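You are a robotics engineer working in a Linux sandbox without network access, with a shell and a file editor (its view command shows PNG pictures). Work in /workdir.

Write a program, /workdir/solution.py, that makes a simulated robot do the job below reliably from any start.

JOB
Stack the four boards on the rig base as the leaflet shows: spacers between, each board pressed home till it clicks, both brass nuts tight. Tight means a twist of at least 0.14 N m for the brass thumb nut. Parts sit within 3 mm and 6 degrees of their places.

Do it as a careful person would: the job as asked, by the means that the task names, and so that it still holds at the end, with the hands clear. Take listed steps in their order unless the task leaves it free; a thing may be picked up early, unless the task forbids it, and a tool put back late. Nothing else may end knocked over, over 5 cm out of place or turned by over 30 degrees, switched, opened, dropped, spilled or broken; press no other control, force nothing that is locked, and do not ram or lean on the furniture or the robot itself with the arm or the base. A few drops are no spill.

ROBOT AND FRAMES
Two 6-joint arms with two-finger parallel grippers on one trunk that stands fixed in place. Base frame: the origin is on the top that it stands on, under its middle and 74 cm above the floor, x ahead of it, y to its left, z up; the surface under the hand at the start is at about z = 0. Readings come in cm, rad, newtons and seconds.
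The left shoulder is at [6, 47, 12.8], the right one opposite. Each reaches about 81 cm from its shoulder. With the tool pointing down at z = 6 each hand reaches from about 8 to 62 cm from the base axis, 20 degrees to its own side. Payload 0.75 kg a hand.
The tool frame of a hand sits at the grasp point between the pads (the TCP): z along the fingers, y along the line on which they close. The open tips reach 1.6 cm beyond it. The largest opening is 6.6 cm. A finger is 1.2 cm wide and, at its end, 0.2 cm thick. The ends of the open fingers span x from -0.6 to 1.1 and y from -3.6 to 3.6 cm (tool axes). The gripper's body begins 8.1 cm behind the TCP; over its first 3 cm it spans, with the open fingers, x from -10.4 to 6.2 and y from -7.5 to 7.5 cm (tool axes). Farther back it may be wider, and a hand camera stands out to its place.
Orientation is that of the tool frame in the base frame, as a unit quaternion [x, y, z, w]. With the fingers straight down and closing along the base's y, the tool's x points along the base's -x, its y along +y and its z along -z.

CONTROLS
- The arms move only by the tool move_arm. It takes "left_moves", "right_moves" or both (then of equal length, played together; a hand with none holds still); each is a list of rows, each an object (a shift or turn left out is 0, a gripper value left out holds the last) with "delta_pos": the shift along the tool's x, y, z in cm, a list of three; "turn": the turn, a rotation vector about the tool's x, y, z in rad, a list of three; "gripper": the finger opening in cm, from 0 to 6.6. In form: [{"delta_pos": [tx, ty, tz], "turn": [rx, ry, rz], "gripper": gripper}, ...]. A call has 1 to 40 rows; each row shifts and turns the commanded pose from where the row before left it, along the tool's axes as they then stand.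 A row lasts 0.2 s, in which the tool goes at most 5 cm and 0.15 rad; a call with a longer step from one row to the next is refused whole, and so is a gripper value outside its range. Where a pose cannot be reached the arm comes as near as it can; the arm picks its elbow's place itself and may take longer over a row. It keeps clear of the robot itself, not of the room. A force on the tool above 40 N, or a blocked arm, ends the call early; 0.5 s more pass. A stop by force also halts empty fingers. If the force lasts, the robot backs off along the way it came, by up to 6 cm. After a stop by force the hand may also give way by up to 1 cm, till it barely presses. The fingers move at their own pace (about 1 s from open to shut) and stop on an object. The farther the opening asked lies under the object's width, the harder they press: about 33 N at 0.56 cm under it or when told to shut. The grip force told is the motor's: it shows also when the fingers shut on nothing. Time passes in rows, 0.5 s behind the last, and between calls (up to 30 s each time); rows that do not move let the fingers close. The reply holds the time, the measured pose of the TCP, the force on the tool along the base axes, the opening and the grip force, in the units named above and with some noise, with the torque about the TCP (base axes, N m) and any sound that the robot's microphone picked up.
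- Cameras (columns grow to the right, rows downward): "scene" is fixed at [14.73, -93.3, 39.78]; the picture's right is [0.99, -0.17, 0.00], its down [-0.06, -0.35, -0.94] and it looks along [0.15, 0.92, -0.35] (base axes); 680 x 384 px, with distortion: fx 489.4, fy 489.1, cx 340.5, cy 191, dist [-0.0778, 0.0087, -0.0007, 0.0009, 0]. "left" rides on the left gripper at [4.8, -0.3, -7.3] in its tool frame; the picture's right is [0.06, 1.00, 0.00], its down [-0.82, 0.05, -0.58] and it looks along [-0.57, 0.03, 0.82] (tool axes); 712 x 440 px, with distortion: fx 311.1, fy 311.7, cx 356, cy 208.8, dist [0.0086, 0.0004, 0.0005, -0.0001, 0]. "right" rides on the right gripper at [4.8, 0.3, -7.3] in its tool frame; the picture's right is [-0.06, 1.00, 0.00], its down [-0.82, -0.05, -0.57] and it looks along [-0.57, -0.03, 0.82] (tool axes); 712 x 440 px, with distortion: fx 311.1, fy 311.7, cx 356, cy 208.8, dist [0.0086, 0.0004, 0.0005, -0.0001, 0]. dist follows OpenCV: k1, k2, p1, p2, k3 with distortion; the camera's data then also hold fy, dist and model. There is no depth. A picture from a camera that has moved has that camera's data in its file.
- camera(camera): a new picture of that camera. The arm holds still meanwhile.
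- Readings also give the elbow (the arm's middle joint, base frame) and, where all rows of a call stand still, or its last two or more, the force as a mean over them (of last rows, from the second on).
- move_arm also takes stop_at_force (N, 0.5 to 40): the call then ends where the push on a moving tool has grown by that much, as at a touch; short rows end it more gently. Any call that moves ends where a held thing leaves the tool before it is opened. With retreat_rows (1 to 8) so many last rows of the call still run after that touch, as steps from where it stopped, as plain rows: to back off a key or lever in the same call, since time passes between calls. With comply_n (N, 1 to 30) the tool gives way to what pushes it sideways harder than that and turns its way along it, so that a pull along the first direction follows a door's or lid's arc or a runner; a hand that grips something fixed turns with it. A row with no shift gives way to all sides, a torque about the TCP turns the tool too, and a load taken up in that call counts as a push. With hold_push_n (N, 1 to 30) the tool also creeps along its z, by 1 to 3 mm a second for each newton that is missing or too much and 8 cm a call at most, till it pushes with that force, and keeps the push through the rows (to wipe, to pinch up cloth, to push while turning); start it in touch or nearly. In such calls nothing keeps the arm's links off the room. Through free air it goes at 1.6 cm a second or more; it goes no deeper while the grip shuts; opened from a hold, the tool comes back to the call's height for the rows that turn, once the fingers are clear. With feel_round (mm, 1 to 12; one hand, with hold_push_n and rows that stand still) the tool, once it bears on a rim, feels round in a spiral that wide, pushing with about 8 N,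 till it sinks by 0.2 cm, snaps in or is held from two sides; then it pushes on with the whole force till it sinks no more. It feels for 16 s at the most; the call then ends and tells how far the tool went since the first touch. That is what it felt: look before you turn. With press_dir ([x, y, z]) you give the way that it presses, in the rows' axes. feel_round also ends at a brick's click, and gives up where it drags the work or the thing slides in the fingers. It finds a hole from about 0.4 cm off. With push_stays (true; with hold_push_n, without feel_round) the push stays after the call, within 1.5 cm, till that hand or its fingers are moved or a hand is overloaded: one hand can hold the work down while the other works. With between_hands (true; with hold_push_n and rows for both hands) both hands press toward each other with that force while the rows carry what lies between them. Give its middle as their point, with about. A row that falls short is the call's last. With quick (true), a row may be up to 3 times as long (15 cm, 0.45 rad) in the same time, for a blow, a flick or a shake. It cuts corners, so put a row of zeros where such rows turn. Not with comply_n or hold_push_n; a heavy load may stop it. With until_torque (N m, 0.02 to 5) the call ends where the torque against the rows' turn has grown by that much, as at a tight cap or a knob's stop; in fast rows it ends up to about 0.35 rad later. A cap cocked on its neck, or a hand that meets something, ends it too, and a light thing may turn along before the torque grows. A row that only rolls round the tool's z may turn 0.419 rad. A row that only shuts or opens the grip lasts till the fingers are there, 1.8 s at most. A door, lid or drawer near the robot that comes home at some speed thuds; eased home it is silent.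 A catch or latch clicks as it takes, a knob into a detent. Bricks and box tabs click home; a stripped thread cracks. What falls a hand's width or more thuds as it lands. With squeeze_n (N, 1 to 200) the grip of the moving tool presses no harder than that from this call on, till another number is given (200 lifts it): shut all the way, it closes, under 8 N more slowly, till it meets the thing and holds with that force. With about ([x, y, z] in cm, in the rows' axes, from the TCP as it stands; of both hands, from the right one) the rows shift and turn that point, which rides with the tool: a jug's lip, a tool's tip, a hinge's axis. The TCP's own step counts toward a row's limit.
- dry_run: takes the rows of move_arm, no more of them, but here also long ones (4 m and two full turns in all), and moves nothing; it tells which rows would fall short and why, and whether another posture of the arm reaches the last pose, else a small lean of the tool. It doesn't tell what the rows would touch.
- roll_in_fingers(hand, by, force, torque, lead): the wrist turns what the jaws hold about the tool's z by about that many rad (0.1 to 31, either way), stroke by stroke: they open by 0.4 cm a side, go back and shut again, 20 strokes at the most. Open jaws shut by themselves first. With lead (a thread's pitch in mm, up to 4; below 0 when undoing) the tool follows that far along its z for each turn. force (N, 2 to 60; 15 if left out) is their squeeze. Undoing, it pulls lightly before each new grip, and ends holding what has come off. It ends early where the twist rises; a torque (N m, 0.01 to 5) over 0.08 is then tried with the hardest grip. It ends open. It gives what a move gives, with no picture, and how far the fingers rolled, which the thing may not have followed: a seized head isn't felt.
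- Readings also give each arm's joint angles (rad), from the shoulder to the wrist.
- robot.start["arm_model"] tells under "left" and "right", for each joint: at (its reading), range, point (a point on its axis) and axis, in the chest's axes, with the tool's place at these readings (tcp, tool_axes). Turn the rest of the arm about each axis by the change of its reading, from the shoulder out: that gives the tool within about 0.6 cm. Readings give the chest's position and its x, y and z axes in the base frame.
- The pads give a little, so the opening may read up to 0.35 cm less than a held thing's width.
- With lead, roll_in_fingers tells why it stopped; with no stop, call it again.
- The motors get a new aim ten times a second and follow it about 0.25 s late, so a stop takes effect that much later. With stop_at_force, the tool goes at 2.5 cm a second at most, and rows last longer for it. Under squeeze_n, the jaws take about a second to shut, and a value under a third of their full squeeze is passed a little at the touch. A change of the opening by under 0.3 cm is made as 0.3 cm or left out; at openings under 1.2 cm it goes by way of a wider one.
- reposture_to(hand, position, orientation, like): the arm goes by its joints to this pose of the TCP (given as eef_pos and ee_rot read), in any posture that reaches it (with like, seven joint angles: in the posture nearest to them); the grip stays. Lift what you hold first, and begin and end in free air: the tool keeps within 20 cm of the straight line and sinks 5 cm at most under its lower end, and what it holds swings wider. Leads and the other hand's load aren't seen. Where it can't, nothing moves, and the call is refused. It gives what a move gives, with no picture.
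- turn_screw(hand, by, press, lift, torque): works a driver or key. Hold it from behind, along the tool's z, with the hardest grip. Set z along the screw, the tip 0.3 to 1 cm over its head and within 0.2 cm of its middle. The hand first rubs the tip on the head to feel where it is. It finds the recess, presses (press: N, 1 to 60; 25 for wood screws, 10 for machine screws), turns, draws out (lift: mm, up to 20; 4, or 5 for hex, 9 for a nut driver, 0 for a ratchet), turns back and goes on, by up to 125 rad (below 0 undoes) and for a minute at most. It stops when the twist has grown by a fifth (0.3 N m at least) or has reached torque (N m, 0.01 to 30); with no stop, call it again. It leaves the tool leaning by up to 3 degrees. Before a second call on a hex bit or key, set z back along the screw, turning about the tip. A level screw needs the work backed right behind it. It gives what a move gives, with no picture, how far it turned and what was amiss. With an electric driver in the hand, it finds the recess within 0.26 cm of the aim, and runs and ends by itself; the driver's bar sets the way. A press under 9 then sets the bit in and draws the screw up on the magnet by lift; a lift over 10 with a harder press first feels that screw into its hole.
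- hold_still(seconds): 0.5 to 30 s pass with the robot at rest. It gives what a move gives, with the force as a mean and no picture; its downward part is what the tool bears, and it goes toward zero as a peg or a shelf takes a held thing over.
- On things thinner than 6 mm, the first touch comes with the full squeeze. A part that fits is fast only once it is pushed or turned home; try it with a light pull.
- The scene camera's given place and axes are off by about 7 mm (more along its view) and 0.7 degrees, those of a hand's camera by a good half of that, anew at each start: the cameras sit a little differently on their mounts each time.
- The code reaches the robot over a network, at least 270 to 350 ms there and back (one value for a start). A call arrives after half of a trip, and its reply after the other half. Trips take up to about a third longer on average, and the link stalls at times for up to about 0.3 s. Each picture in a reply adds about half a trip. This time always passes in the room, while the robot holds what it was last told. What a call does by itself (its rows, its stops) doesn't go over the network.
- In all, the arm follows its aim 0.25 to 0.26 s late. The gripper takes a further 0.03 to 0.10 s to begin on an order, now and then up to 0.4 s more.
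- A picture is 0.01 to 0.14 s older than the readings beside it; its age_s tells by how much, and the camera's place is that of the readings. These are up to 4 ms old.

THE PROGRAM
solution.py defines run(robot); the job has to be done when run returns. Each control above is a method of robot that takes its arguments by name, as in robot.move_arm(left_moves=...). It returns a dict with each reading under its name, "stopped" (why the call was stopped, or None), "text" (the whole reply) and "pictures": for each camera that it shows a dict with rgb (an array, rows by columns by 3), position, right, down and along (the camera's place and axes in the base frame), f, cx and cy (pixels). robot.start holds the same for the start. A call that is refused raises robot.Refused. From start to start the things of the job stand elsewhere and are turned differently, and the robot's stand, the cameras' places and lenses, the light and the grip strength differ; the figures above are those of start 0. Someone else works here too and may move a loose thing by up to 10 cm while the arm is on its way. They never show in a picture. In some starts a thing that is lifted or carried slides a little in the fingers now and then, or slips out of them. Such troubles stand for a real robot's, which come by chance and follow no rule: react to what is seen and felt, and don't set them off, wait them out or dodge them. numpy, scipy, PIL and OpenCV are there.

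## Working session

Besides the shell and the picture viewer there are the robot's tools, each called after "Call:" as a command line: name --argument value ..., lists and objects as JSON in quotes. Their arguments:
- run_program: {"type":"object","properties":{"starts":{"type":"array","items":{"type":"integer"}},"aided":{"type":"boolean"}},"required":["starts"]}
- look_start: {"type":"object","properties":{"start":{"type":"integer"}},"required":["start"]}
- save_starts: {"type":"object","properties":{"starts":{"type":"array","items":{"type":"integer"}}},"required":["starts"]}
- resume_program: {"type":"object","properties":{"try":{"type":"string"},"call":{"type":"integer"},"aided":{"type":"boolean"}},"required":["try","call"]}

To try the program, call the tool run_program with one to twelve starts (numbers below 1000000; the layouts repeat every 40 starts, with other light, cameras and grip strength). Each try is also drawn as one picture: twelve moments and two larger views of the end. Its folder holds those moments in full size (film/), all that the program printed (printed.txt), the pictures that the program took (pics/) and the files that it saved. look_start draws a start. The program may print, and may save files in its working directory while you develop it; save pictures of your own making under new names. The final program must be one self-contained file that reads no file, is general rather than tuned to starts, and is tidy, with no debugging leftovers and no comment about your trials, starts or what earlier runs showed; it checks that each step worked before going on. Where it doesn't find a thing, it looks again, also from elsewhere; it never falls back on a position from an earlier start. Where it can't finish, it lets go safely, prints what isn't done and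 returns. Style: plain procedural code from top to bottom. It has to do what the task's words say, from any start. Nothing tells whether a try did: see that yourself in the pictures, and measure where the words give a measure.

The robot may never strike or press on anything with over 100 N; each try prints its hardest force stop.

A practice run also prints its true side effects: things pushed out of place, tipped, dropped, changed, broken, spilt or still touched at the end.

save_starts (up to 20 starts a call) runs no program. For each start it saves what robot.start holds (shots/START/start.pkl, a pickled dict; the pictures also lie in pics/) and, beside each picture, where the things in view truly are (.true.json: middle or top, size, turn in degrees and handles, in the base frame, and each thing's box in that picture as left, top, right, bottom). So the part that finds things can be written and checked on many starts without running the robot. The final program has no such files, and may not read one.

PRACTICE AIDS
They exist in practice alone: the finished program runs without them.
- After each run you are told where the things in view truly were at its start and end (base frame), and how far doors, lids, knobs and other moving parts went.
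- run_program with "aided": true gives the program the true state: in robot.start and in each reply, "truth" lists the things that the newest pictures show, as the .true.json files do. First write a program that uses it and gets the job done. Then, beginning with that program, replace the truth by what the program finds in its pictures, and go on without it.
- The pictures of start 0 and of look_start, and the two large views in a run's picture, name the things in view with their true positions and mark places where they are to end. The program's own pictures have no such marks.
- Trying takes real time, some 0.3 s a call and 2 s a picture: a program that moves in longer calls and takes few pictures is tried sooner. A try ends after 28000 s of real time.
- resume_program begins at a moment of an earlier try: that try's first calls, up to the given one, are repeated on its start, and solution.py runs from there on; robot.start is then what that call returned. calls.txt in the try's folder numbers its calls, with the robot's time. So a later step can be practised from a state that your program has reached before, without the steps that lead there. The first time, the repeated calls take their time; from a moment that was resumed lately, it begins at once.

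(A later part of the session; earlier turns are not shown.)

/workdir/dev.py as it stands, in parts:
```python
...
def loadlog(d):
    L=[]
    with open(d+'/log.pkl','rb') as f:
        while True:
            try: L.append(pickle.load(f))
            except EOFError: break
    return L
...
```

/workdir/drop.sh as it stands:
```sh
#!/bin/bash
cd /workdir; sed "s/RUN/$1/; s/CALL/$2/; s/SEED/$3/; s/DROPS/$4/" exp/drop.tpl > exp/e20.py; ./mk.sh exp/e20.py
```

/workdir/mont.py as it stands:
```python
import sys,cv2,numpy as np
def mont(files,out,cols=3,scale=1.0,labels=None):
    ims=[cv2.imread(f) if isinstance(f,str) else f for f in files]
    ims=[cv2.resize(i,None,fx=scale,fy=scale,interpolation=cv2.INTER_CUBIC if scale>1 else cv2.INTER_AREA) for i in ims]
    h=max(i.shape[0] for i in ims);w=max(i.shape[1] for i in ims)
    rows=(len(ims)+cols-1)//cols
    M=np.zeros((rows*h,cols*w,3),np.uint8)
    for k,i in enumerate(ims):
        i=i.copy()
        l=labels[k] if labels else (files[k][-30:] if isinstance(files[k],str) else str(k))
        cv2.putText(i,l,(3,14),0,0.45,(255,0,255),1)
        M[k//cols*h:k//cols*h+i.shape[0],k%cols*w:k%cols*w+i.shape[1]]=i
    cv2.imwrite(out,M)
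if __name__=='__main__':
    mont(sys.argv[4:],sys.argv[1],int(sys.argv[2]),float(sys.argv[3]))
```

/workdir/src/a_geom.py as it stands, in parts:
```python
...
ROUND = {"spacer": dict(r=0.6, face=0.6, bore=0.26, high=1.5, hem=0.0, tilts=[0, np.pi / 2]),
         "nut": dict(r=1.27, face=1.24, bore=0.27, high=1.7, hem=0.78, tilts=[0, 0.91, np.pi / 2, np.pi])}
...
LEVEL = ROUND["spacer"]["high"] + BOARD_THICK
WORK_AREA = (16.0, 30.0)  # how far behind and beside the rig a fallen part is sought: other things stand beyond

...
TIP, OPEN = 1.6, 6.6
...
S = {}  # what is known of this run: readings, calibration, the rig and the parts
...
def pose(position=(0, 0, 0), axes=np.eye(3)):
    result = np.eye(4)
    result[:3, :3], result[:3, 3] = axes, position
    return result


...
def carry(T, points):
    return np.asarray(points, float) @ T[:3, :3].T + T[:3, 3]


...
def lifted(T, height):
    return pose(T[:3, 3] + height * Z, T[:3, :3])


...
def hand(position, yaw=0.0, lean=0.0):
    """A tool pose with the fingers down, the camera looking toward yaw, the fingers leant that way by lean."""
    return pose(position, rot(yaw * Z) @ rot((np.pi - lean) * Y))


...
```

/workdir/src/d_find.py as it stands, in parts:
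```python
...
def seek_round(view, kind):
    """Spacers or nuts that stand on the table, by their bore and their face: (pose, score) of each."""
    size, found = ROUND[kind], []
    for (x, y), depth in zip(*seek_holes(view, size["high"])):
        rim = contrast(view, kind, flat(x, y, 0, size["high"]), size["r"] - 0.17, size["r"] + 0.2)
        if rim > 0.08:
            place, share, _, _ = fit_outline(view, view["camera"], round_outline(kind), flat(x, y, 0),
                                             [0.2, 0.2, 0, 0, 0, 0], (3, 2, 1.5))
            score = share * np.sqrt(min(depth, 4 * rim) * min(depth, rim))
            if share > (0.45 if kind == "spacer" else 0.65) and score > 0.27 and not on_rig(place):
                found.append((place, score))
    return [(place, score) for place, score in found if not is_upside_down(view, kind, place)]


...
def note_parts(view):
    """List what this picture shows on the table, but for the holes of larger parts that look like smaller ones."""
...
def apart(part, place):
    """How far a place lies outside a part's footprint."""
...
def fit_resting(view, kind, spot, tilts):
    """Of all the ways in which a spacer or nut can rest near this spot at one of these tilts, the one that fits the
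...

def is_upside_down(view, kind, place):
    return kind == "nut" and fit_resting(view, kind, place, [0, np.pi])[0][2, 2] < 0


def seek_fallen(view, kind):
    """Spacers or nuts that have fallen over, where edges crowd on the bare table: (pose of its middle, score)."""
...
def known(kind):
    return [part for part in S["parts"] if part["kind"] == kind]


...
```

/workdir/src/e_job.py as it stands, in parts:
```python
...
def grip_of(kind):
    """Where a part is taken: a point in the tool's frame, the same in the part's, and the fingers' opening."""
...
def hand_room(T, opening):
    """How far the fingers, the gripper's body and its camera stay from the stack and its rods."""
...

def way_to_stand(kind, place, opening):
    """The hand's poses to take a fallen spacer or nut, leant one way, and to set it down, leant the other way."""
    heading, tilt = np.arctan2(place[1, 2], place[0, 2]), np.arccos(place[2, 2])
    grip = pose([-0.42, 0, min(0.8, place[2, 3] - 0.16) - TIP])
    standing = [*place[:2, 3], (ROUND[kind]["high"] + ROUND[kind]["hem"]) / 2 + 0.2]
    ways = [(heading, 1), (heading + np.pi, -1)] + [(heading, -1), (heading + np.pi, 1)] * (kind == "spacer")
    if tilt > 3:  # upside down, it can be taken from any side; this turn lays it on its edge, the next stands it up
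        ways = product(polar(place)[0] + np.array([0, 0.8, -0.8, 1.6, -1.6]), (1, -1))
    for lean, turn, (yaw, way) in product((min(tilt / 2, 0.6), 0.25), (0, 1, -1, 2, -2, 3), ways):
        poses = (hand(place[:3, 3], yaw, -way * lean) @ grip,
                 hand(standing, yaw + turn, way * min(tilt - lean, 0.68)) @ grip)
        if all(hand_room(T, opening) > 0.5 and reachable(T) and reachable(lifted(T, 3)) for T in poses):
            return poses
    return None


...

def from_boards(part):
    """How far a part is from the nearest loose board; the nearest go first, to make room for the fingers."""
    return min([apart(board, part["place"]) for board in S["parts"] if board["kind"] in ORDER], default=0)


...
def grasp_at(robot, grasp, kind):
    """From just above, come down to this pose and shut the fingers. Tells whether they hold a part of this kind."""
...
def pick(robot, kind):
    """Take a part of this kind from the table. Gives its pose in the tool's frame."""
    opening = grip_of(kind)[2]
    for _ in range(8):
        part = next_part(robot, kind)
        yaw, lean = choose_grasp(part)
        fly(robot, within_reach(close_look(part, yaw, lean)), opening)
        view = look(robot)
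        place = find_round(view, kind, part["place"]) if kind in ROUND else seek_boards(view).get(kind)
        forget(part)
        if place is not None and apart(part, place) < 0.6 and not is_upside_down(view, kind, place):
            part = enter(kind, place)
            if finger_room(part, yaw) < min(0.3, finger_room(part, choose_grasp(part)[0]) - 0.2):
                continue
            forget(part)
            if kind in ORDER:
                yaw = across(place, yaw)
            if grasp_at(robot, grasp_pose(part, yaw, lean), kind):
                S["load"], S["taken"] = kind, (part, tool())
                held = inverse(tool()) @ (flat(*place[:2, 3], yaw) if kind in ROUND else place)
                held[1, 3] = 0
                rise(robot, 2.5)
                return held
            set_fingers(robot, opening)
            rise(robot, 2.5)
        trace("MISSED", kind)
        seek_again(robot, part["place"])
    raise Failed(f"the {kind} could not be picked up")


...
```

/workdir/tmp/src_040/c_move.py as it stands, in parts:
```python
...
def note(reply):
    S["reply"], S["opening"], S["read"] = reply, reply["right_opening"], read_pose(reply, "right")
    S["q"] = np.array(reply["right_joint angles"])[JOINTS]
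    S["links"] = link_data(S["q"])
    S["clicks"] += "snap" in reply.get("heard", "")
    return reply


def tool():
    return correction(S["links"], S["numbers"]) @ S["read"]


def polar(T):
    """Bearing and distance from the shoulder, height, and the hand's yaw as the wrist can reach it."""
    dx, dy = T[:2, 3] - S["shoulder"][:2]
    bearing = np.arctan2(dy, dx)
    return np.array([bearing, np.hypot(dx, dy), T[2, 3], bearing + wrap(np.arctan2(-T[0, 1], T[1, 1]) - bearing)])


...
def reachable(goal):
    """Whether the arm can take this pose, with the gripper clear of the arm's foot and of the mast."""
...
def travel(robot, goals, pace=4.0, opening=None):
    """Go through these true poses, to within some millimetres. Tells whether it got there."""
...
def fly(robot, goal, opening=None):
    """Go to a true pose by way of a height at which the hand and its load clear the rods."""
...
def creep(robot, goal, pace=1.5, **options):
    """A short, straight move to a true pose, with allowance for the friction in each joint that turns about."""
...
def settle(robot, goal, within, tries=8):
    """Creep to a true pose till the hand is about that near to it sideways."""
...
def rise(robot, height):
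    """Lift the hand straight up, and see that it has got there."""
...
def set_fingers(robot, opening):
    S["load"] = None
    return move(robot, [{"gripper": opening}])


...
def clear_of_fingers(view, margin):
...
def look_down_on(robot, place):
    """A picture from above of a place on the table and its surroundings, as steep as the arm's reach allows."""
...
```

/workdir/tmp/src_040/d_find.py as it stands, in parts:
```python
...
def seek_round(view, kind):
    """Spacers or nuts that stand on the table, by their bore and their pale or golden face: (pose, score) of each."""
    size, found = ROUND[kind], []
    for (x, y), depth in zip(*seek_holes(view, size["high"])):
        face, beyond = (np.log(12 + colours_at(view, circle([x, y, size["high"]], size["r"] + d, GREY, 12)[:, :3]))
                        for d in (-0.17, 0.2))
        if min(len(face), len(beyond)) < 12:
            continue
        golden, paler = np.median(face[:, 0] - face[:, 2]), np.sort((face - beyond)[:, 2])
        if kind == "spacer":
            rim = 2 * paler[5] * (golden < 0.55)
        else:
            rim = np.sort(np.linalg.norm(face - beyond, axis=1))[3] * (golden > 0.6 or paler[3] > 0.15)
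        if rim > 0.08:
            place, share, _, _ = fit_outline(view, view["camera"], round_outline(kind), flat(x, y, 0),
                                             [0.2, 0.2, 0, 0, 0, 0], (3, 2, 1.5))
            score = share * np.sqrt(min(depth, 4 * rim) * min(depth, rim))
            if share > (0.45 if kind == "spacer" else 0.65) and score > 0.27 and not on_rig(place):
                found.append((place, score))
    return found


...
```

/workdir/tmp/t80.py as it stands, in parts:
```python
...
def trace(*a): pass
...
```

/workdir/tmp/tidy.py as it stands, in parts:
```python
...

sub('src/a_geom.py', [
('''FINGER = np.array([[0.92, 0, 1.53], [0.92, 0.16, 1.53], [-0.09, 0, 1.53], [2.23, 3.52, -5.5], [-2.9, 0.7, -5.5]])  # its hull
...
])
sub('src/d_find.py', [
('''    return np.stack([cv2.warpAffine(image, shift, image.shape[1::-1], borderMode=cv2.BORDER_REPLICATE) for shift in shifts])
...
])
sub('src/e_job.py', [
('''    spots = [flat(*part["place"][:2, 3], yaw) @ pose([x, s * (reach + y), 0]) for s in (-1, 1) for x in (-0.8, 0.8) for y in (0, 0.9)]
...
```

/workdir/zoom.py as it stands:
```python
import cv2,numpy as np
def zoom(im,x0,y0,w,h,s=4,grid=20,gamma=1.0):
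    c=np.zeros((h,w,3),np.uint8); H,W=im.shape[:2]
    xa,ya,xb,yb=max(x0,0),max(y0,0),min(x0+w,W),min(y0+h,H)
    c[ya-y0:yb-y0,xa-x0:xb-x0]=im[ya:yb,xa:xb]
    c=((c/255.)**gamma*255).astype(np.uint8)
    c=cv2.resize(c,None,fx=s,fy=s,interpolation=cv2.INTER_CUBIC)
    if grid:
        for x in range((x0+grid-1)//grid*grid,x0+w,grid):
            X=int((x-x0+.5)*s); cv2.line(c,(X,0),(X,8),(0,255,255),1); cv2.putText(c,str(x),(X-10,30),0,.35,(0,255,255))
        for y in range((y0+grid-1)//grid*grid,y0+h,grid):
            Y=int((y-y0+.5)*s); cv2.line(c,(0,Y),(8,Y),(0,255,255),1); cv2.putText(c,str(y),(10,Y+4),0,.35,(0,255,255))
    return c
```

Call:
resume_program --try "037_start1414" --call 405 --aided true

```text
start 1414: the program ran to its end; ended at 1443 s after 330 calls; force stops 0; side effects: none; picture: runs/052_start1414/film.png
truly, at the start (base frame, cm): nylon spacer middle [24.2, -13.6, 0.8], turned 129.0 degrees; nylon spacer middle [21.5, -32.3, 0.8], turned -97.0 degrees; nylon spacer middle [18.6, -10.0, 0.8], turned -93.0 degrees; nylon spacer middle [28.1, -29.3, 0.8], turned -112.0 degrees; nylon spacer middle [18.8, -37.4, 0.8], turned -109.0 degrees; nylon spacer middle [38.1, 6.1, 0.8], turned -88.0 degrees; nylon spacer middle [38.2, -31.8, 0.8], turned -105.0 degrees; green rig board middle [41.4, -42.2, 1.1], turned -87.0 degrees; red rig board middle [34.4, -5.7, 1.1], turned -78.0 degrees; blue rig board middle [32.8, -39.5, 1.1], turned -84.0 degrees; white rig board middle [42.8, -4.2, 1.1], turned -90.0 degrees; brass thumb nut middle [26.5, -19.0, 0.9], turned 17.0 degrees; brass thumb nut middle [23.6, -26.6, 0.9], turned -150.0 degrees; red tray middle [28.3, 11.4, 1.3], turned -90.0 degrees; thumb nut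 middle [28.0, 21.8, 11.4], turned -90.0 degrees; rig base middle [35.5, -22.0, 4.8], turned -90.0 degrees
truly, at the end (base frame, cm): nylon spacer middle [34.9, -17.8, 4.3], turned 66.0 degrees; nylon spacer middle [34.9, -26.2, 4.3], turned -138.0 degrees; nylon spacer middle [34.8, -26.2, 7.7], turned -165.0 degrees; nylon spacer middle [34.9, -26.2, 6.0], turned -143.0 degrees; nylon spacer middle [34.9, -26.2, 2.6], turned -145.0 degrees; nylon spacer middle [34.9, -17.8, 7.7], turned 178.0 degrees; green rig board middle [35.5, -22.0, 3.5], turned -90.0 degrees; red rig board middle [35.5, -22.0, 5.2], turned -90.0 degrees; blue rig board middle [35.5, -22.0, 6.9], turned -90.0 degrees; white rig board middle [35.5, -22.0, 8.6], turned -90.0 degrees; brass thumb nut middle [34.9, -26.2, 9.5], turned 6.0 degrees; brass thumb nut middle [18.0, -31.4, 1.2], turned 91.0 degrees; thumb nut middle [28.0, 36.2, 11.4], turned -90.0 degrees; cage lid middle [28.0, 29.0, 11.5], turned -90.0 degrees; leaflet middle [62.1, -22.9, 13.3], turned -86.0 degrees; card stand middle [27.0, 44.0, 2.2], turned -90.0 degrees
```

```bash
cd /workdir; grep '==\|stand_up\|MISSED\|!' runs/052*/trace.txt | cut -c1-160
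```

```text
412 == PICKED after 7
417 == DROPPED from [ 15.27 -16.18   6.39] [([14.8, -17.4, 0.9], 0)] known 1
425 == PICKED after 8
430 == DROPPED from [ 21.43 -21.88   5.66] [([22.2, -21.8, 1.2], 90)] known 0
432 stand_up nut t 811.0
467 == PICKED after 37
472 == DROPPED from [ 17.44 -19.93   4.13] [([17.6, -21.4, 1.0], 52)] known 0
522 stand_up nut t 1014.3
543 == PICKED after 71
548 == DROPPED from [ 24.01 -21.7    5.49] [([24.8, -21.5, 0.9], 0)] known 1
555 == PICKED after 7
560 == DROPPED from [ 20.37 -30.89   6.49] [([18.0, -30.1, 1.2], 90)] known 0
610 stand_up nut t 1211.7
712 stand_up nut t 1396.8
729 stand_up nut t 1435.7
731 stand_up nut t 1437.8
733 stand_up nut t 1440.1
== FAIL se Failed(f"no {kind} was found")
```

```bash
cd /workdir; sed -n '/^552 ==/,$p' runs/051*/trace.txt | cut -c1-220; tail -5 runs/051*/calls.txt | cut -c1-200; echo; sed -n '/^560 ==/,$p' runs/052*/trace.txt | cut -c1-220;  sed -n '/^430 ==/,/^543/p' runs/052*/trace.txt | cut -c1-220; OMP_NUM_THREADS=1 python3 tmp/t97.py 052 472 478 | cut -c1-200;  OMP_NUM_THREADS=1 python3 tmp/t97.py 052 560 566 | cut -c1-200; OMP_NUM_THREADS=1 python3 tmp/t97.py 052 610 735 | cut -c1-200
```

```text
552 == DROPPED from [ 15.57 -14.17   5.67] [([16.0, -14.3, 1.2], 90)] known 0
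554 stand_up nut t 1060.2
   556 fallen [(array([ 15.78, -14.15,   1.18]), array([0.98, 0.17, 0.  ]), np.float64(0.89))]
   572 fallen [(array([ 15.46, -14.03,   0.46]), array([ 0.,  0., -1.]), np.float64(0.99))]
== FAIL "a place is out of reach")
<run_path>.Failed: a place is out of reach [([16.0, -14.1, 0.9], 0)]
573 1101.5 s move_arm
574 1102.7 s move_arm
575 1104.0 s move_arm
576 1105.8 s move_arm
577 1107.3 s move_arm

560 == DROPPED from [ 20.37 -30.89   6.49] [([18.0, -30.1, 1.2], 90)] known 0
610 stand_up nut t 1211.7
   612 fallen [(array([ 17.36, -30.11,   1.18]), array([-1.,  0.,  0.]), np.float64(0.86))]
   629 fallen [(array([ 17.29, -31.21,   1.18]), array([-1.,  0.,  0.]), np.float64(0.87)), (array([ 17.31, -31.26,   1.18]), array([-1.,  0.,  0.]), np.float64(0.87))]
   646 fallen [(array([ 17.38, -31.39,   1.18]), array([-1.,  0.,  0.]), np.float64(0.8))]
   663 fallen [(array([ 17.35, -31.39,   1.18]), array([-1.,  0.,  0.]), np.float64(0.79))]
   680 fallen [(array([ 17.34, -31.27,   1.18]), array([-1.,  0.,  0.]), np.float64(0.84))]
   697 fallen [(array([ 17.36, -31.31,   1.18]), array([-1.,  0.,  0.]), np.float64(0.83))]
712 stand_up nut t 1396.8
   714 fallen [(array([ 49.83, -40.88,   1.18]), array([ 0.17, -0.98,  0.  ]), np.float64(0.77))]
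   729 fallen []
729 stand_up nut t 1435.7
   731 fallen []
731 stand_up nut t 1437.8
   733 fallen []
733 stand_up nut t 1440.1
   735 fallen []
== FAIL se Failed(f"no {kind} was found")
<run_path>.Failed: no nut was found [([18.0, -31.4, 1.2], 90)]
430 == DROPPED from [ 21.43 -21.88   5.66] [([22.2, -21.8, 1.2], 90)] known 0
432 stand_up nut t 811.0
   434 fallen [(array([ 22.25, -21.72,   1.18]), array([ 0.98, -0.17,  0.  ]), np.float64(0.85))]
   447 fallen [(array([ 22.67, -21.85,   1.21]), array([ 0.78, -0.14,  0.61]), np.float64(0.98)), (array([ 22.62, -21.82,   1.21]), array([ 0.78, -0.14,  0.61]), np.float64(0.99))]
   460 fallen []
   462 round 0.82 33 [-0.05 -0.02 -0.08]
467 == PICKED after 37
472 == DROPPED from [ 17.44 -19.93   4.13] [([17.6, -21.4, 1.0], 52)] known 0
522 stand_up nut t 1014.3
   524 fallen [(array([ 17.12, -21.34,   1.21]), array([-0.74, -0.27,  0.61]), np.float64(1.0)), (array([ 17.12, -21.42,   1.21]), array([-0.78, -0.14,  0.61]), np.float64(0.99))]
   536 fallen []
   538 round 0.95 38 [-0.06 -0.01 -0.08]
543 == PICKED after 71
472 put_on [ 17.6 -21.4   1. ] 52 ang 6 fit [ 17.1  -21.4    1.18] 90 0.73 c 0 seek []
474 next_part [ 17.6 -21.4   1. ] 52 ang 5 fit [ 17.1  -21.4    1.21] 52 0.84 c 0 seek []
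476 next_part [ 17.6 -21.4   1. ] 52 ang 11 fit [ 16.2  -22.8    1.24] 0 0.02 c 0 seek []
478 next_part [ 17.6 -21.4   1. ] 52 ang 16 fit [ 17.1  -21.4    1.21] 52 1.0 c 1.08 seek [(array([ 17.03, -21.45]), 0.98), (array([ 17.06, -21.4 ]), 1.0)]
560 put_on [ 18.  -30.1   1.2] 90 ang 10 fit [ 17.3  -30.     1.18] 90 0.84 c 0 seek []
562 next_part [ 18.  -30.1   1.2] 90 ang 10 fit [ 17.3  -30.2    1.18] 90 0.73 c 0 seek []
564 next_part [ 18.  -30.1   1.2] 90 ang 18 fit [ 17.6  -29.7    1.18] 90 0.22 c 0 seek []
566 next_part [ 18.  -30.1   1.2] 90 ang 11 fit [ 16.6  -31.5    1.24] 0 0.02 c 0 seek []
610 next_part [ 18.  -30.1   1.2] 90 ang 49 fit [ 16.6  -31.5    1.24] 0 0.02 c 0 seek []
612 stand_up [ 18.  -30.1   1.2] 90 ang 13 fit [ 17.3  -30.1    1.18] 90 0.85 c 0.29 seek [(array([ 17.36, -30.11]), 0.86)]
629 stand_up [ 18.  -31.4   1.2] 90 ang 8 fit [ 17.3  -31.2    1.18] 90 0.88 c 0.38 seek [(array([ 17.29, -31.21]), 0.87), (array([ 17.31, -31.26]), 0.87)]
646 stand_up [ 18.  -31.4   1.2] 90 ang 17 fit [ 17.4  -31.3    1.18] 90 0.8 c 0.26 seek [(array([ 17.38, -31.39]), 0.8)]
663 stand_up [ 18.  -31.4   1.2] 90 ang 13 fit [ 17.4  -31.4    1.18] 90 0.76 c 0.3 seek [(array([ 17.35, -31.39]), 0.79)]
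680 stand_up [ 18.  -31.4   1.2] 90 ang 9 fit [ 17.4  -31.2    1.18] 90 0.83 c 0.34 seek [(array([ 17.34, -31.27]), 0.84)]
697 stand_up [ 18.  -31.4   1.2] 90 ang 17 fit [ 17.4  -31.3    1.18] 90 0.81 c 0.27 seek [(array([ 17.36, -31.31]), 0.83)]
714 stand_up [ 18.  -31.4   1.2] 90 ang 44 fit [ 16.6  -32.8    1.24] 0 0.02 c 0 seek [(array([ 49.83, -40.88]), 0.77)]
729 stand_up [ 18.  -31.4   1.2] 90 ang 43 fit [ 16.6  -32.8    1.24] 0 0.02 c 0 seek []
731 stand_up [ 18.  -31.4   1.2] 90 ang 42 fit [ 16.6  -32.8    1.24] 0 0.02 c 0 seek []
733 stand_up [ 18.  -31.4   1.2] 90 ang 44 fit [ 16.6  -32.8    1.24] 0 0.02 c 0 seek []
735 stand_up [ 18.  -31.4   1.2] 90 ang 43 fit [ 16.6  -32.8    1.24] 0 0.02 c 0 seek []
```

View /workdir/tmp/o.png

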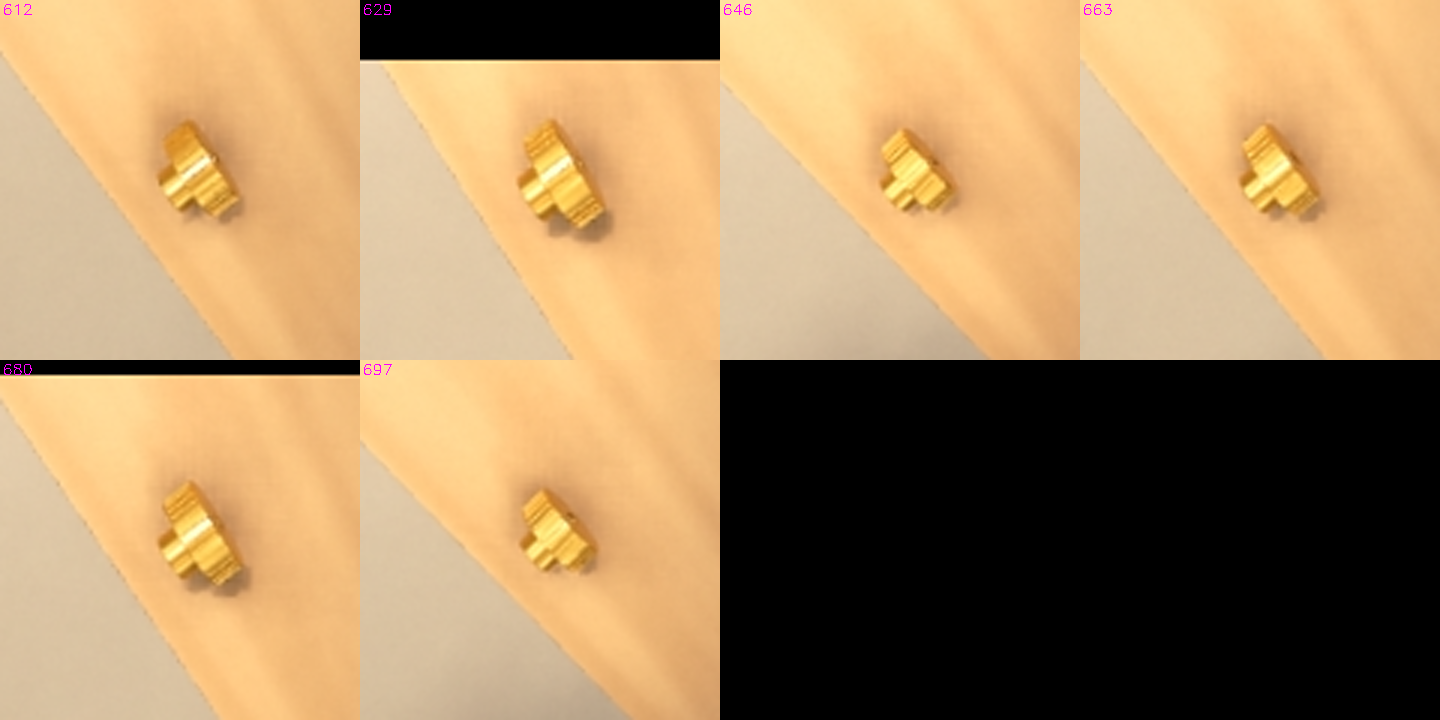

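```bash
cd /workdir; cat > tmp/t100.py <<'EOF'
import sys; sys.path.insert(0,'/workdir')
import dev; from dev import *
d = glob.glob(f'/workdir/runs/{sys.argv[1]}_*')[0]; lo, hi = map(int, sys.argv[2:4])
for e in loadlog(d):
    if e[0] == 'view': S.update(e[4])
    if e[0] == 'call' and lo <= e[1] <= hi and 'right_eef_pos' in e[4]:
        S.setdefault('clicks', 0); note(e[4]); T = tool(); print(e[1], T[:3, 3], 'z', T[:3, 2], 'y', T[:3, 1], 'op', S['opening'], 'F', e[4]['right_wrist_force'][2], 'q5 %.2f' % S['q'][5])
EOF
python3 tmp/t100.py 052 630 645; python3 tmp/t100.py 051 573 577; OMP_NUM_THREADS=1 python3 tmp/t97.py 051 556 572 | cut -c1-200
```

```text
630 [ 16.51 -31.07   5.05] z [ 0.57  0.01 -0.82] y [ 0.   -1.   -0.01] op 4.3 F 4.0 q5 -0.92
631 [ 16.53 -31.08   4.01] z [ 0.57  0.01 -0.82] y [ 0.   -1.   -0.01] op 4.3 F 2.4 q5 -0.88
632 [ 16.53 -31.1    3.98] z [ 0.57  0.01 -0.82] y [ 0.   -1.   -0.01] op 4.3 F 4.4 q5 -0.88
633 [ 16.53 -31.12   3.97] z [ 0.57  0.01 -0.82] y [ 0.   -1.   -0.01] op 4.3 F 3.5 q5 -0.88
634 [ 16.54 -31.13   3.96] z [ 0.57  0.01 -0.82] y [ 0.   -1.   -0.01] op 4.3 F 4.1 q5 -0.88
635 [ 16.53 -31.15   3.96] z [ 0.57  0.01 -0.82] y [ 0.   -1.   -0.01] op 4.3 F 2.9 q5 -0.88
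636 [ 16.53 -31.16   3.95] z [ 0.57  0.01 -0.82] y [ 0.   -1.   -0.01] op 4.3 F 4.5 q5 -0.88
637 [ 16.54 -31.17   3.94] z [ 0.57  0.   -0.82] y [ 0. -1. -0.] op 4.3 F 2.6 q5 -0.88
638 [ 16.54 -31.19   3.94] z [ 0.57  0.   -0.82] y [ 0. -1. -0.] op 4.3 F 2.4 q5 -0.88
639 [ 16.54 -31.2    3.92] z [ 0.57  0.   -0.82] y [ 0. -1. -0.] op 4.3 F 3.3 q5 -0.88
640 [ 16.55 -31.21   3.92] z [ 0.57  0.   -0.82] y [ 0. -1. -0.] op 4.3 F 2.9 q5 -0.88
641 [ 16.55 -31.22   3.92] z [ 0.57  0.   -0.82] y [ 0. -1. -0.] op 4.3 F 2.3 q5 -0.88
642 [ 16.56 -31.19   3.91] z [ 0.57  0.01 -0.82] y [ 0.   -1.   -0.01] op 0.0 F 2.3 q5 -0.88
643 [ 16.52 -31.27   3.83] z [ 0.57  0.   -0.82] y [ 0. -1. -0.] op 4.34 F -0.2 q5 -0.88
644 [ 16.55 -31.11   7.17] z [ 0.57  0.02 -0.82] y [ 0.   -1.   -0.02] op 4.34 F -5.6 q5 -1.03
645 [ 15.66 -35.21  23.85] z [-0.01 -0.   -1.  ] y [-0.77  0.64  0.01] op 6.6 F -5.1 q5 0.07
573 [ 15.96 -12.69   4.53] z [-0.15 -0.54 -0.83] y [-0.96  0.28 -0.01] op 4.3 F 1.9 q5 0.06
574 [ 15.74 -13.07   3.14] z [-0.15 -0.54 -0.83] y [-0.96  0.28 -0.01] op 4.3 F 2.8 q5 0.07
575 [ 15.72 -12.94   2.91] z [-0.16 -0.54 -0.82] y [-0.96  0.27  0.01] op 4.3 F 1.1 q5 0.05
576 [ 15.8  -12.93   1.49] z [-0.16 -0.54 -0.83] y [-0.96  0.28 -0.  ] op 4.3 F 7.4 q5 0.06
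577 [ 15.84 -13.     1.46] z [-0.16 -0.54 -0.82] y [-0.96  0.28 -0.  ] op 2.39 F 7.2 q5 0.06
556 stand_up [ 16.  -14.3   1.2] 90 ang 11 fit [ 15.8  -14.1    1.18] 90 0.88 c 0.34 seek [(array([ 15.78, -14.15]), 0.89)]
572 stand_up [ 16.  -14.1   0.9] 0 ang 5 fit [ 15.4  -14.     0.46] 180 1.0 c 0.35 seek [(array([ 15.46, -14.03]), 0.99)]
```

View /workdir/tmp/o.png

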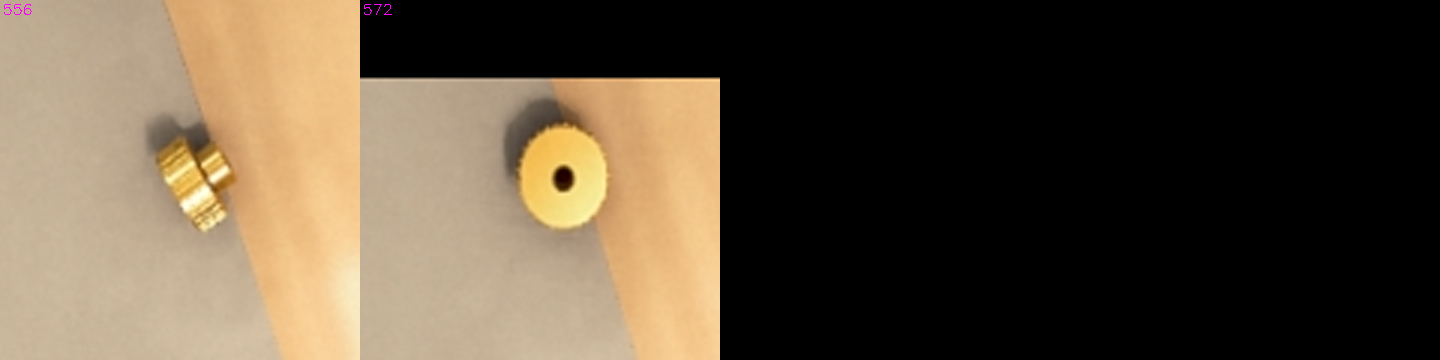

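```bash
cd /workdir; python3 - <<'EOF'
import sys; sys.path.insert(0,'/workdir')
from dev import *
for e in loadlog(glob.glob('/workdir/runs/052_*')[0]):
    if e[0]=='call' and e[1] in (631,641): print(e[1], e[4]['text'][:330].replace('\n',' | '))
p='src/a_geom.py'; s=open(p).read()
s=s.replace('WORK_AREA = (16.0, 30.0)','WORK_AREA = (11.0, 30.0)'); open(p,'w').write(s)
p='src/d_find.py'; s=open(p).read()
s=s.replace('''    return [(place, score) for place, score in found if not is_upside_down(view, kind, place)]
''','''    return found
''')
s=s.replace('''def is_upside_down(view, kind, place):
    return kind == "nut" and fit_resting(view, kind, place, [0, np.pi])[0][2, 2] < 0


''','')
open(p,'w').write(s)
p='src/e_job.py'; s=open(p).read()
old=s[s.index('def way_to_stand'):s.index('def from_boards')]
new='''def way_to_stand(kind, place, opening, most):
    """The hand's poses to take a fallen spacer or nut, leant one way by most at the most, and to set it down, leant
    the other way."""
    heading, tilt = np.arctan2(place[1, 2], place[0, 2]), np.arccos(place[2, 2])
    grip = pose([-0.42, 0, min(0.8, place[2, 3] - 0.16) - TIP])
    standing = [*place[:2, 3], (ROUND[kind]["high"] + ROUND[kind]["hem"]) / 2 + 0.2]
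    ways = [(heading, 1), (heading + np.pi, -1)] + [(heading, -1), (heading + np.pi, 1)] * (kind == "spacer")
    if tilt > 3:  # upside down, it can be taken from any side; this turn lays it on its edge, the next stands it up
        ways = product(polar(place)[0] + np.array([0, 0.8, -0.8, 1.6, -1.6]), (1, -1))
    for lean, turn, (yaw, way) in product((min(tilt / 2, most), 0.2), (0, 1, -1, 2, -2, 3), ways):
        poses = (hand(place[:3, 3], yaw, -way * lean) @ grip,
                 hand(standing, yaw + turn, way * min(tilt - lean, 0.68)) @ grip)
        if all(hand_room(T, opening) > 0.5 and reachable(lifted(T, height)) for T in poses for height in (0, 1.9, 2.5)):
            return poses
    return None


def tip_up(robot, kind, place, lean):
    """Take the spacer or nut whose middle lies at this pose, turn it toward upright and set it down again."""
    opening = grip_of(kind)[2] + 0.5
    poses = way_to_stand(kind, place, opening, lean)
    if not poses:
        return
    grasp, upright = poses
    fly(robot, lifted(grasp, 2.5), opening)
    if grasp_at(robot, grasp, kind):
        travel(robot, [lifted(grasp, 2.5), lifted(upright, 2.5)], 2.0)
        settle(robot, lifted(upright, 0.8), 0.3, 3)
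        creep(robot, upright)
    set_fingers(robot, opening)
    rise(robot, 3)


def stand_up(robot, kind, spot):
    """Tip up the spacer or nut that lies at this spot till it is seen to stand; the tries differ in view and lean."""
    for aside, lean in ((0, 0.6), (3, 0.6), (-3, 0.2), (0, 0.2), (3, 0.6), (-3, 0.2)):
        view = look_down_on(robot, spot + aside * Y)
        note_parts(view)
        fallen = [] if known(kind) else seek_fallen(view, kind)
        near = [(place, score) for place, score in fallen if np.linalg.norm(place[:3, 3] - spot) < 5]
        trace("fallen", [(f[0][:3, 3], f[0][:3, 2], round(f[1], 2)) for f in near])
        if not near:
            return
        place = max(near, key=lambda fit: fit[1])[0]
        tip_up(robot, kind, place, lean)
        spot = place[:3, 3]


'''
s=s.replace(old,new)
s=s.replace('''        if place is not None and apart(part, place) < 0.6 and not is_upside_down(view, kind, place):''','''        resting, score = fit_resting(view, kind, part["place"], [0, np.pi]) if kind == "nut" else (pose(), 0)
        if resting[2, 2] < 0 and score > 0.8:  # from straight above, a nut that is upside down looks like any other
            tip_up(robot, kind, resting, 0.6)
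        elif place is not None and apart(part, place) < 0.6:''')
open(p,'w').write(s)
EOF
sed -n '/^def pick/,/^def put_back/p' src/e_job.py; ./drop.sh 037_start1414 405 7 7
```

```text
631 clock: 1257.2 | left_eef_pos: [27.8, 42.13, 22.71] | left_ee_rot: [0.001, 1.0, -0.01, 0.001] | left_wrist_force: [-0.9, -0.7, -0.5] | left_ft_torque: [0.04, 0.0, 0.02] | left_opening: 6.6 | left_gripper_force: 0.0 | left_joint angles: [0.202, -0.454, 0.0, 2.014, 0.019, 1.574, 0.201] | left_elbow: [-1.61, 48.59, 42.38] | right_eef_pos: [16.4, -30.
641 clock: 1267.2 | left_eef_pos: [27.8, 42.13, 22.71] | left_ee_rot: [0.001, 1.0, -0.01, 0.001] | left_wrist_force: [0.5, -0.5, 0.0] | left_ft_torque: [0.01, -0.01, 0.0] | left_opening: 6.6 | left_gripper_force: 0.1 | left_joint angles: [0.202, -0.454, 0.0, 2.014, 0.019, 1.574, 0.201] | left_elbow: [-1.61, 48.59, 42.38] | right_eef_pos: [16.42, -31.
def pick(robot, kind):
    """Take a part of this kind from the table. Gives its pose in the tool's frame."""
    opening = grip_of(kind)[2]
    for _ in range(8):
        part = next_part(robot, kind)
        yaw, lean = choose_grasp(part)
        fly(robot, within_reach(close_look(part, yaw, lean)), opening)
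        view = look(robot)
        place = find_round(view, kind, part["place"]) if kind in ROUND else seek_boards(view).get(kind)
        forget(part)
        resting, score = fit_resting(view, kind, part["place"], [0, np.pi]) if kind == "nut" else (pose(), 0)
        if resting[2, 2] < 0 and score > 0.8:  # from straight above, a nut that is upside down looks like any other
            tip_up(robot, kind, resting, 0.6)
        elif place is not None and apart(part, place) < 0.6:
            part = enter(kind, place)
            if finger_room(part, yaw) < min(0.3, finger_room(part, choose_grasp(part)[0]) - 0.2):
                continue
            forget(part)
            if kind in ORDER:
                yaw = across(place, yaw)
            if grasp_at(robot, grasp_pose(part, yaw, lean), kind):
                S["load"], S["taken"] = kind, (part, tool())
                held = inverse(tool()) @ (flat(*place[:2, 3], yaw) if kind in ROUND else place)
                held[1, 3] = 0
                rise(robot, 2.5)
                return held
            set_fingers(robot, opening)
            rise(robot, 2.5)
        trace("MISSED", kind)
        seek_again(robot, part["place"])
    raise Failed(f"the {kind} could not be picked up")


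def put_back(robot):
undefined: [] unused: ['copy', 'own', 'time']
```

```bash
cd /workdir; python3 - <<'EOF'
import sys; sys.path.insert(0,'/workdir')
from dev import *
for e in loadlog(glob.glob('/workdir/runs/052_*')[0]):
    if e[0]=='call' and e[1] in (631,641): print(e[1], e[4]['text'][-520:].replace('\n',' | '))
EOF
```

```text
631 ht_wrist_force: [-1.2, 1.8, 2.4] | right_ft_torque: [-0.1, 0.05, -0.1] | right_opening: 4.3 | right_gripper_force: 0.2 | right_joint angles: [1.621, -0.323, 0.0, 2.752, -0.798, 0.902, -0.883] | right_elbow: [6.2, -50.89, 43.11] | right hand out of reach, approached as far as the arm can: row 1 (row 1: the arm would meet the robot's body; short by 0.6 cm and 0.0 rad) | right joints allow a turn about the tool's z of: [0.0, -0.175] | chest position: [-0.02, -0.01, 12.8] | chest axes: [[1.0, 0.0, 0.0], [0.0, 1.0, 0.0], [0.0, 0.0, 1.0]]
641 t_wrist_force: [-1.8, 0.6, 2.3] | right_ft_torque: [-0.08, 0.01, -0.08] | right_opening: 4.3 | right_gripper_force: 0.1 | right_joint angles: [1.62, -0.321, 0.0, 2.756, -0.799, 0.901, -0.883] | right_elbow: [6.19, -50.8, 43.08] | right hand out of reach, approached as far as the arm can: row 1 (row 1: the arm would meet the robot's body; short by 1.2 cm and 0.0 rad) | right joints allow a turn about the tool's z of: [0.0, -0.175] | chest position: [-0.02, -0.01, 12.8] | chest axes: [[1.0, 0.0, 0.0], [0.0, 1.0, 0.0], [0.0, 0.0, 1.0]]
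```

Call:
resume_program --try "037_start1414" --call 405 --aided true

```text
start 1414: the program ran to its end; ended at 1100 s after 192 calls; force stops 0; side effects: none; picture: runs/053_start1414/film.png
truly, at the start (base frame, cm): nylon spacer middle [24.2, -13.6, 0.8], turned 129.0 degrees; nylon spacer middle [21.5, -32.3, 0.8], turned -97.0 degrees; nylon spacer middle [18.6, -10.0, 0.8], turned -93.0 degrees; nylon spacer middle [28.1, -29.3, 0.8], turned -112.0 degrees; nylon spacer middle [18.8, -37.4, 0.8], turned -109.0 degrees; nylon spacer middle [38.1, 6.1, 0.8], turned -88.0 degrees; nylon spacer middle [38.2, -31.8, 0.8], turned -105.0 degrees; green rig board middle [41.4, -42.2, 1.1], turned -87.0 degrees; red rig board middle [34.4, -5.7, 1.1], turned -78.0 degrees; blue rig board middle [32.8, -39.5, 1.1], turned -84.0 degrees; white rig board middle [42.8, -4.2, 1.1], turned -90.0 degrees; brass thumb nut middle [26.5, -19.0, 0.9], turned 17.0 degrees; brass thumb nut middle [23.6, -26.6, 0.9], turned -150.0 degrees; red tray middle [28.3, 11.4, 1.3], turned -90.0 degrees; thumb nut middle [28.0, 21.8, 11.4], turned -90.0 degrees; rig base middle [35.5, -22.0, 4.8], turned -90.0 degrees
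truly, at the end (base frame, cm): nylon spacer middle [34.9, -26.2, 4.3], turned -138.0 degrees; nylon spacer middle [34.8, -26.2, 7.7], turned -165.0 degrees; nylon spacer middle [34.9, -26.2, 6.0], turned -143.0 degrees; nylon spacer middle [34.9, -26.2, 2.6], turned -145.0 degrees; green rig board middle [35.5, -22.0, 3.5], turned -90.0 degrees; red rig board middle [35.5, -22.0, 5.2], turned -90.0 degrees; blue rig board middle [35.5, -22.0, 6.9], turned -90.0 degrees; white rig board middle [35.5, -22.0, 8.6], turned -90.0 degrees; brass thumb nut middle [34.9, -26.2, 9.5], turned 6.0 degrees; brass thumb nut middle [24.2, -21.0, 1.2], turned -161.0 degrees; thumb nut middle [28.0, 36.2, 11.4], turned -90.0 degrees; cage lid middle [28.0, 29.0, 11.5], turned -90.0 degrees; processor card middle [28.0, 33.2, 6.6], turned -90.0 degrees; new card middle [28.0, 30.4, 6.6], turned -90.0 degrees; program card middle [28.0, 27.6, 6.6], turned -90.0 degrees; card stand middle [27.0, 44.0, 2.2], turned -90.0 degrees
```

```bash
cd /workdir; grep '==\|stand_up\|MISSED\|!' runs/053*/trace.txt | cut -c1-130
```

```text
413 == PICKED after 8
418 == DROPPED from [ 15.27 -16.18   6.39] [([14.5, -18.8, 1.2], 90)] known 0
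420 stand_up nut t 783.6
441 == PICKED after 23
446 == DROPPED from [ 21.43 -21.88   5.66] [([24.2, -21.8, 0.9], 180)] known 1
   459 MISSED nut F [-0.1, -1.6, -5.2] Tz 0.02
465 stand_up nut t 872.0
477 stand_up nut t 888.7
537 stand_up nut t 1017.1
549 stand_up nut t 1034.8
561 stand_up nut t 1050.4
573 stand_up nut t 1066.3
585 stand_up nut t 1083.1
== FAIL se Failed(f"no {kind} was found")
```

```bash
cd /workdir; sed -n '/^446 ==/,/^537/p' runs/053*/trace.txt | cut -c1-150; OMP_NUM_THREADS=1 python3 - <<'EOF'
import sys; sys.path.insert(0,'/workdir')
import dev; from dev import *
for e in loadlog(glob.glob('/workdir/runs/053_*')[0]):
    if e[0]=='view' and e[1]==467:
        S.update(e[4]); v = dict(e[2]); v['rgb'] = cv2.imdecode(v['rgb'], 1).astype(np.float32); v['clear'] = clear_of_fingers(v, 5)
        place=max(seek_fallen(v,'nut'),key=lambda f:f[1])[0]; print(place, S['rig'][:3,3])
        heading, tilt = np.arctan2(place[1, 2], place[0, 2]), np.arccos(place[2, 2]); grip = pose([-0.42, 0, -0.8])
        for lean in (0.6,0.4,0.2,0,-0.2):
            for yaw,way in [(heading, 1), (heading + np.pi, -1)]:
                T=hand(place[:3, 3], yaw, -way * lean) @ grip
                print(lean, way, 'room %.1f'%hand_room(T,4.3), [reachable(lifted(T,h)) for h in (0,1.9,2.5)], [ ('%.1f'%hand_room(U,4.3), reachable(U)) for U in (hand([*place[:2,3],1.44], yaw+t, way*.68)@grip for t in (0,1,-1,2,-2,3))] if lean==0 else '')
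EOF
```

```text
446 == DROPPED from [ 21.43 -21.88   5.66] [([24.2, -21.8, 0.9], 180)] known 1
   448 round 0.45 18 [ 0.05  0.17 -0.02]
   448 round 0.54 26 [-0.04  0.11  0.01]
   459 MISSED nut F [-0.1, -1.6, -5.2] Tz 0.02
465 stand_up nut t 872.0
   467 fallen [(array([ 24.04, -21.29,   1.18]), array([ 0.34, -0.94,  0.  ]), np.float64(0.94))]
   469 fallen [(array([ 23.94, -21.33,   1.18]), array([ 0.34, -0.94,  0.  ]), np.float64(0.99))]
   471 fallen [(array([ 23.92, -21.34,   1.18]), array([ 0.34, -0.94,  0.  ]), np.float64(0.92))]
   473 fallen [(array([ 23.97, -21.28,   1.18]), array([ 0.34, -0.94,  0.  ]), np.float64(0.97))]
   475 fallen [(array([ 23.94, -21.32,   1.18]), array([ 0.34, -0.94,  0.  ]), np.float64(0.97))]
   477 fallen [(array([ 24.02, -21.26,   1.18]), array([ 0.34, -0.94,  0.  ]), np.float64(0.94))]
477 stand_up nut t 888.7
   479 fallen [(array([ 23.97, -21.22,   1.18]), array([ 0.34, -0.94,  0.  ]), np.float64(0.94))]
   481 fallen [(array([ 23.98, -21.27,   1.18]), array([ 0.34, -0.94,  0.  ]), np.float64(0.98))]
   483 fallen [(array([ 23.97, -21.31,   1.18]), array([ 0.34, -0.94,  0.  ]), np.float64(0.94))]
   485 fallen [(array([ 23.97, -21.28,   1.18]), array([ 0.34, -0.94,  0.  ]), np.float64(0.95))]
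   487 fallen [(array([ 23.9 , -21.29,   1.18]), array([ 0.34, -0.94,  0.  ]), np.float64(0.97))]
   489 fallen [(array([ 24.01, -21.24,   1.18]), array([ 0.34, -0.94,  0.  ]), np.float64(0.94))]
537 stand_up nut t 1017.1
[[  0.     0.94   0.34  24.04]
 [ -0.     0.34  -0.94 -21.29]
 [ -1.     0.     0.     1.18]
 [  0.     0.     0.     1.  ]] [ 35.2  -21.96   0.  ]
0.6 1 room -1.7 [np.True_, np.True_, np.True_] 
0.6 -1 room -1.6 [np.True_, np.True_, np.True_] 
0.4 1 room -1.5 [np.True_, np.True_, np.True_] 
0.4 -1 room -1.1 [np.True_, np.True_, np.True_] 
0.2 1 room -1.0 [np.True_, np.True_, np.True_] 
0.2 -1 room -0.6 [np.True_, np.True_, np.True_] 
0 1 room -0.4 [np.True_, np.True_, np.True_] [('1.8', np.True_), ('5.8', np.True_), ('-2.5', False), ('4.6', np.True_), ('-1.6', np.True_), ('-1.0', np.True_)]
0 -1 room 0.0 [np.True_, np.True_, np.True_] [('2.1', np.True_), ('6.5', np.True_), ('-3.2', np.True_), ('5.4', np.True_), ('-2.2', np.True_), ('-0.4', np.True_)]
-0.2 1 room 0.2 [np.True_, np.True_, np.True_] 
-0.2 -1 room 0.7 [np.True_, np.True_, np.True_] 
```

```bash
cd /workdir; python3 - <<'EOF'
p='src/e_job.py'; s=open(p).read()
old=s[s.index('def way_to_stand'):s.index('def stand_up')]
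new='''def free_spot():
    """A place before the rig with room for the hand to work."""
    spots = [S["rig"] @ pose([-15, y, 0]) for y in (0, 4, -4, 8, -8)]
    return max(spots, key=lambda spot: min([4] + [apart(part, spot) for part in S["parts"]]))[:3, 3]


def ways_to_stand(kind, place, most):
    """Pairs of hand poses, the best first: to take a fallen spacer or nut, leant one way (by most at the most), and
    to set it down, leant the other way. The last ones only take it by its ends to where there is more room."""
    heading, tilt = np.arctan2(place[1, 2], place[0, 2]), np.arccos(place[2, 2])
    grip = pose([-0.42, 0, min(0.8, place[2, 3] - 0.16) - TIP])
    standing = [*place[:2, 3], (ROUND[kind]["high"] + ROUND[kind]["hem"]) / 2 + 0.2]
    ways = [(heading, 1), (heading + np.pi, -1)] + [(heading, -1), (heading + np.pi, 1)] * (kind == "spacer")
    if tilt > 3:  # upside down, it can be taken from any side; this turn lays it on its edge, the next stands it up
        ways = product(polar(place)[0] + np.array([0, 0.8, -0.8, 1.6, -1.6]), (1, -1))
    for lean, turn, (yaw, way) in product((min(tilt / 2, most), 0.2), (0, 1, -1, 2, -2, 3), ways):
        yield (hand(place[:3, 3], yaw, -way * lean) @ grip,
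               hand(standing, yaw + turn, way * min(tilt - lean, 0.68)) @ grip)
    for lean, yaw in product((0, 0.3, -0.3, 0.6, -0.6), (heading + np.pi / 2, heading - np.pi / 2)):
        yield hand(place[:3, 3], yaw, lean) @ grip, hand(free_spot() + (place[2, 3] + 0.15) * Z, yaw, lean) @ grip


def tip_up(robot, kind, place, lean):
    """Take the spacer or nut whose middle lies at this pose, turn it toward upright and set it down. Tells where."""
    opening = grip_of(kind)[2] + 0.5
    for grasp, release in ways_to_stand(kind, place, lean):
        if all(hand_room(T, opening) > 0.5 and reachable(lifted(T, height))
               for T in (grasp, release) for height in (0, 1.9, 2.5)):
            break
    else:
        return place[:3, 3]
    fly(robot, lifted(grasp, 2.5), opening)
    grasp_at(robot, grasp, kind)
    if S["opening"] > 0.8:
        rise(robot, 2.5)
        fly(robot, lifted(release, 2.5))
        settle(robot, lifted(release, 0.8), 0.3, 3)
        creep(robot, release)
    let_go = carry(tool(), Z)
    set_fingers(robot, opening)
    rise(robot, 3)
    return let_go


'''
s=s.replace(old,new)
s=s.replace('''        place = max(near, key=lambda fit: fit[1])[0]
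        tip_up(robot, kind, place, lean)
        spot = place[:3, 3]
''','''        spot = tip_up(robot, kind, max(near, key=lambda fit: fit[1])[0], lean)
''')
s=s.replace('''            tip_up(robot, kind, resting, 0.6)
''','''            part["place"] = pose(tip_up(robot, kind, resting, 0.6))
''')
open(p,'w').write(s)
EOF
grep -n "^477 \|^465 " runs/053*/trace.txt; sed -n '/^def restore/,$p' devhook.py | tail -12; ./drop.sh 053_start1414 465 11 7
```

```text
13:465 stand_up nut t 872.0
20:477 stand_up nut t 888.7
            if e[0] == 'state': S.update(e[2])
            if e[0] == 'view': S.update(e[4])
            if e[0] == 'call' and 'right_eef_pos' in e[4]: last = e[4]
            if e[0] == 'call' and e[4].get('truth'): robot.truth = e[4]['truth']
    note(last); S.setdefault('aim', S['q'].copy()); snap(robot); return robot
_run = run
def run(robot):
    global ROBOT
    robot = ROBOT = Spy(robot)
    try: _run(robot)
    except Exception: LOG(' | '.join(traceback.format_exc().split('\n')[-8:])); print(traceback.format_exc()[-120:])
    snap(robot); LOG('end', robot.n)
undefined: [] unused: ['copy', 'own', 'time']
```

Call:
resume_program --try "053_start1414" --call 465 --aided true

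```text
start 1414: the program ran to its end; ended at 1632 s after 389 calls; force stops 22, the hardest at 69 N; side effects: none; picture: runs/054_start1414/film.png
truly, at the start (base frame, cm): nylon spacer middle [24.2, -13.6, 0.8], turned 129.0 degrees; nylon spacer middle [21.5, -32.3, 0.8], turned -97.0 degrees; nylon spacer middle [18.6, -10.0, 0.8], turned -93.0 degrees; nylon spacer middle [28.1, -29.3, 0.8], turned -112.0 degrees; nylon spacer middle [18.8, -37.4, 0.8], turned -109.0 degrees; nylon spacer middle [38.1, 6.1, 0.8], turned -88.0 degrees; nylon spacer middle [38.2, -31.8, 0.8], turned -105.0 degrees; green rig board middle [41.4, -42.2, 1.1], turned -87.0 degrees; red rig board middle [34.4, -5.7, 1.1], turned -78.0 degrees; blue rig board middle [32.8, -39.5, 1.1], turned -84.0 degrees; white rig board middle [42.8, -4.2, 1.1], turned -90.0 degrees; brass thumb nut middle [26.5, -19.0, 0.9], turned 17.0 degrees; brass thumb nut middle [23.6, -26.6, 0.9], turned -150.0 degrees; red tray middle [28.3, 11.4, 1.3], turned -90.0 degrees; thumb nut middle [28.0, 21.8, 11.4], turned -90.0 degrees; rig base middle [35.5, -22.0, 4.8], turned -90.0 degrees
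truly, at the end (base frame, cm): nylon spacer middle [35.0, -17.5, 4.3], turned 63.0 degrees; nylon spacer middle [34.5, -25.9, 4.3], turned -136.0 degrees; nylon spacer middle [34.5, -25.8, 7.7], turned -170.0 degrees; nylon spacer middle [35.0, -17.5, 2.6], turned -139.0 degrees; nylon spacer middle [34.4, -25.8, 6.0], turned -148.0 degrees; nylon spacer middle [34.5, -25.8, 2.6], turned -147.0 degrees; green rig board middle [35.3, -21.7, 3.5], turned -94.0 degrees; red rig board middle [35.3, -21.7, 5.2], turned -93.0 degrees; blue rig board middle [35.3, -21.7, 6.9], turned -93.0 degrees; white rig board middle [35.3, -21.7, 8.6], turned -93.0 degrees; brass thumb nut middle [34.4, -25.9, 9.5], turned 3.0 degrees; brass thumb nut middle [23.2, -14.2, 0.9], turned 135.0 degrees; thumb nut middle [28.0, 36.2, 11.4], turned -90.0 degrees; rig base middle [35.3, -21.7, 4.8], turned -94.0 degrees; cage lid middle [28.0, 29.0, 11.5], turned -90.0 degrees; processor card middle [28.0, 33.2, 6.6], turned -90.0 degrees
```

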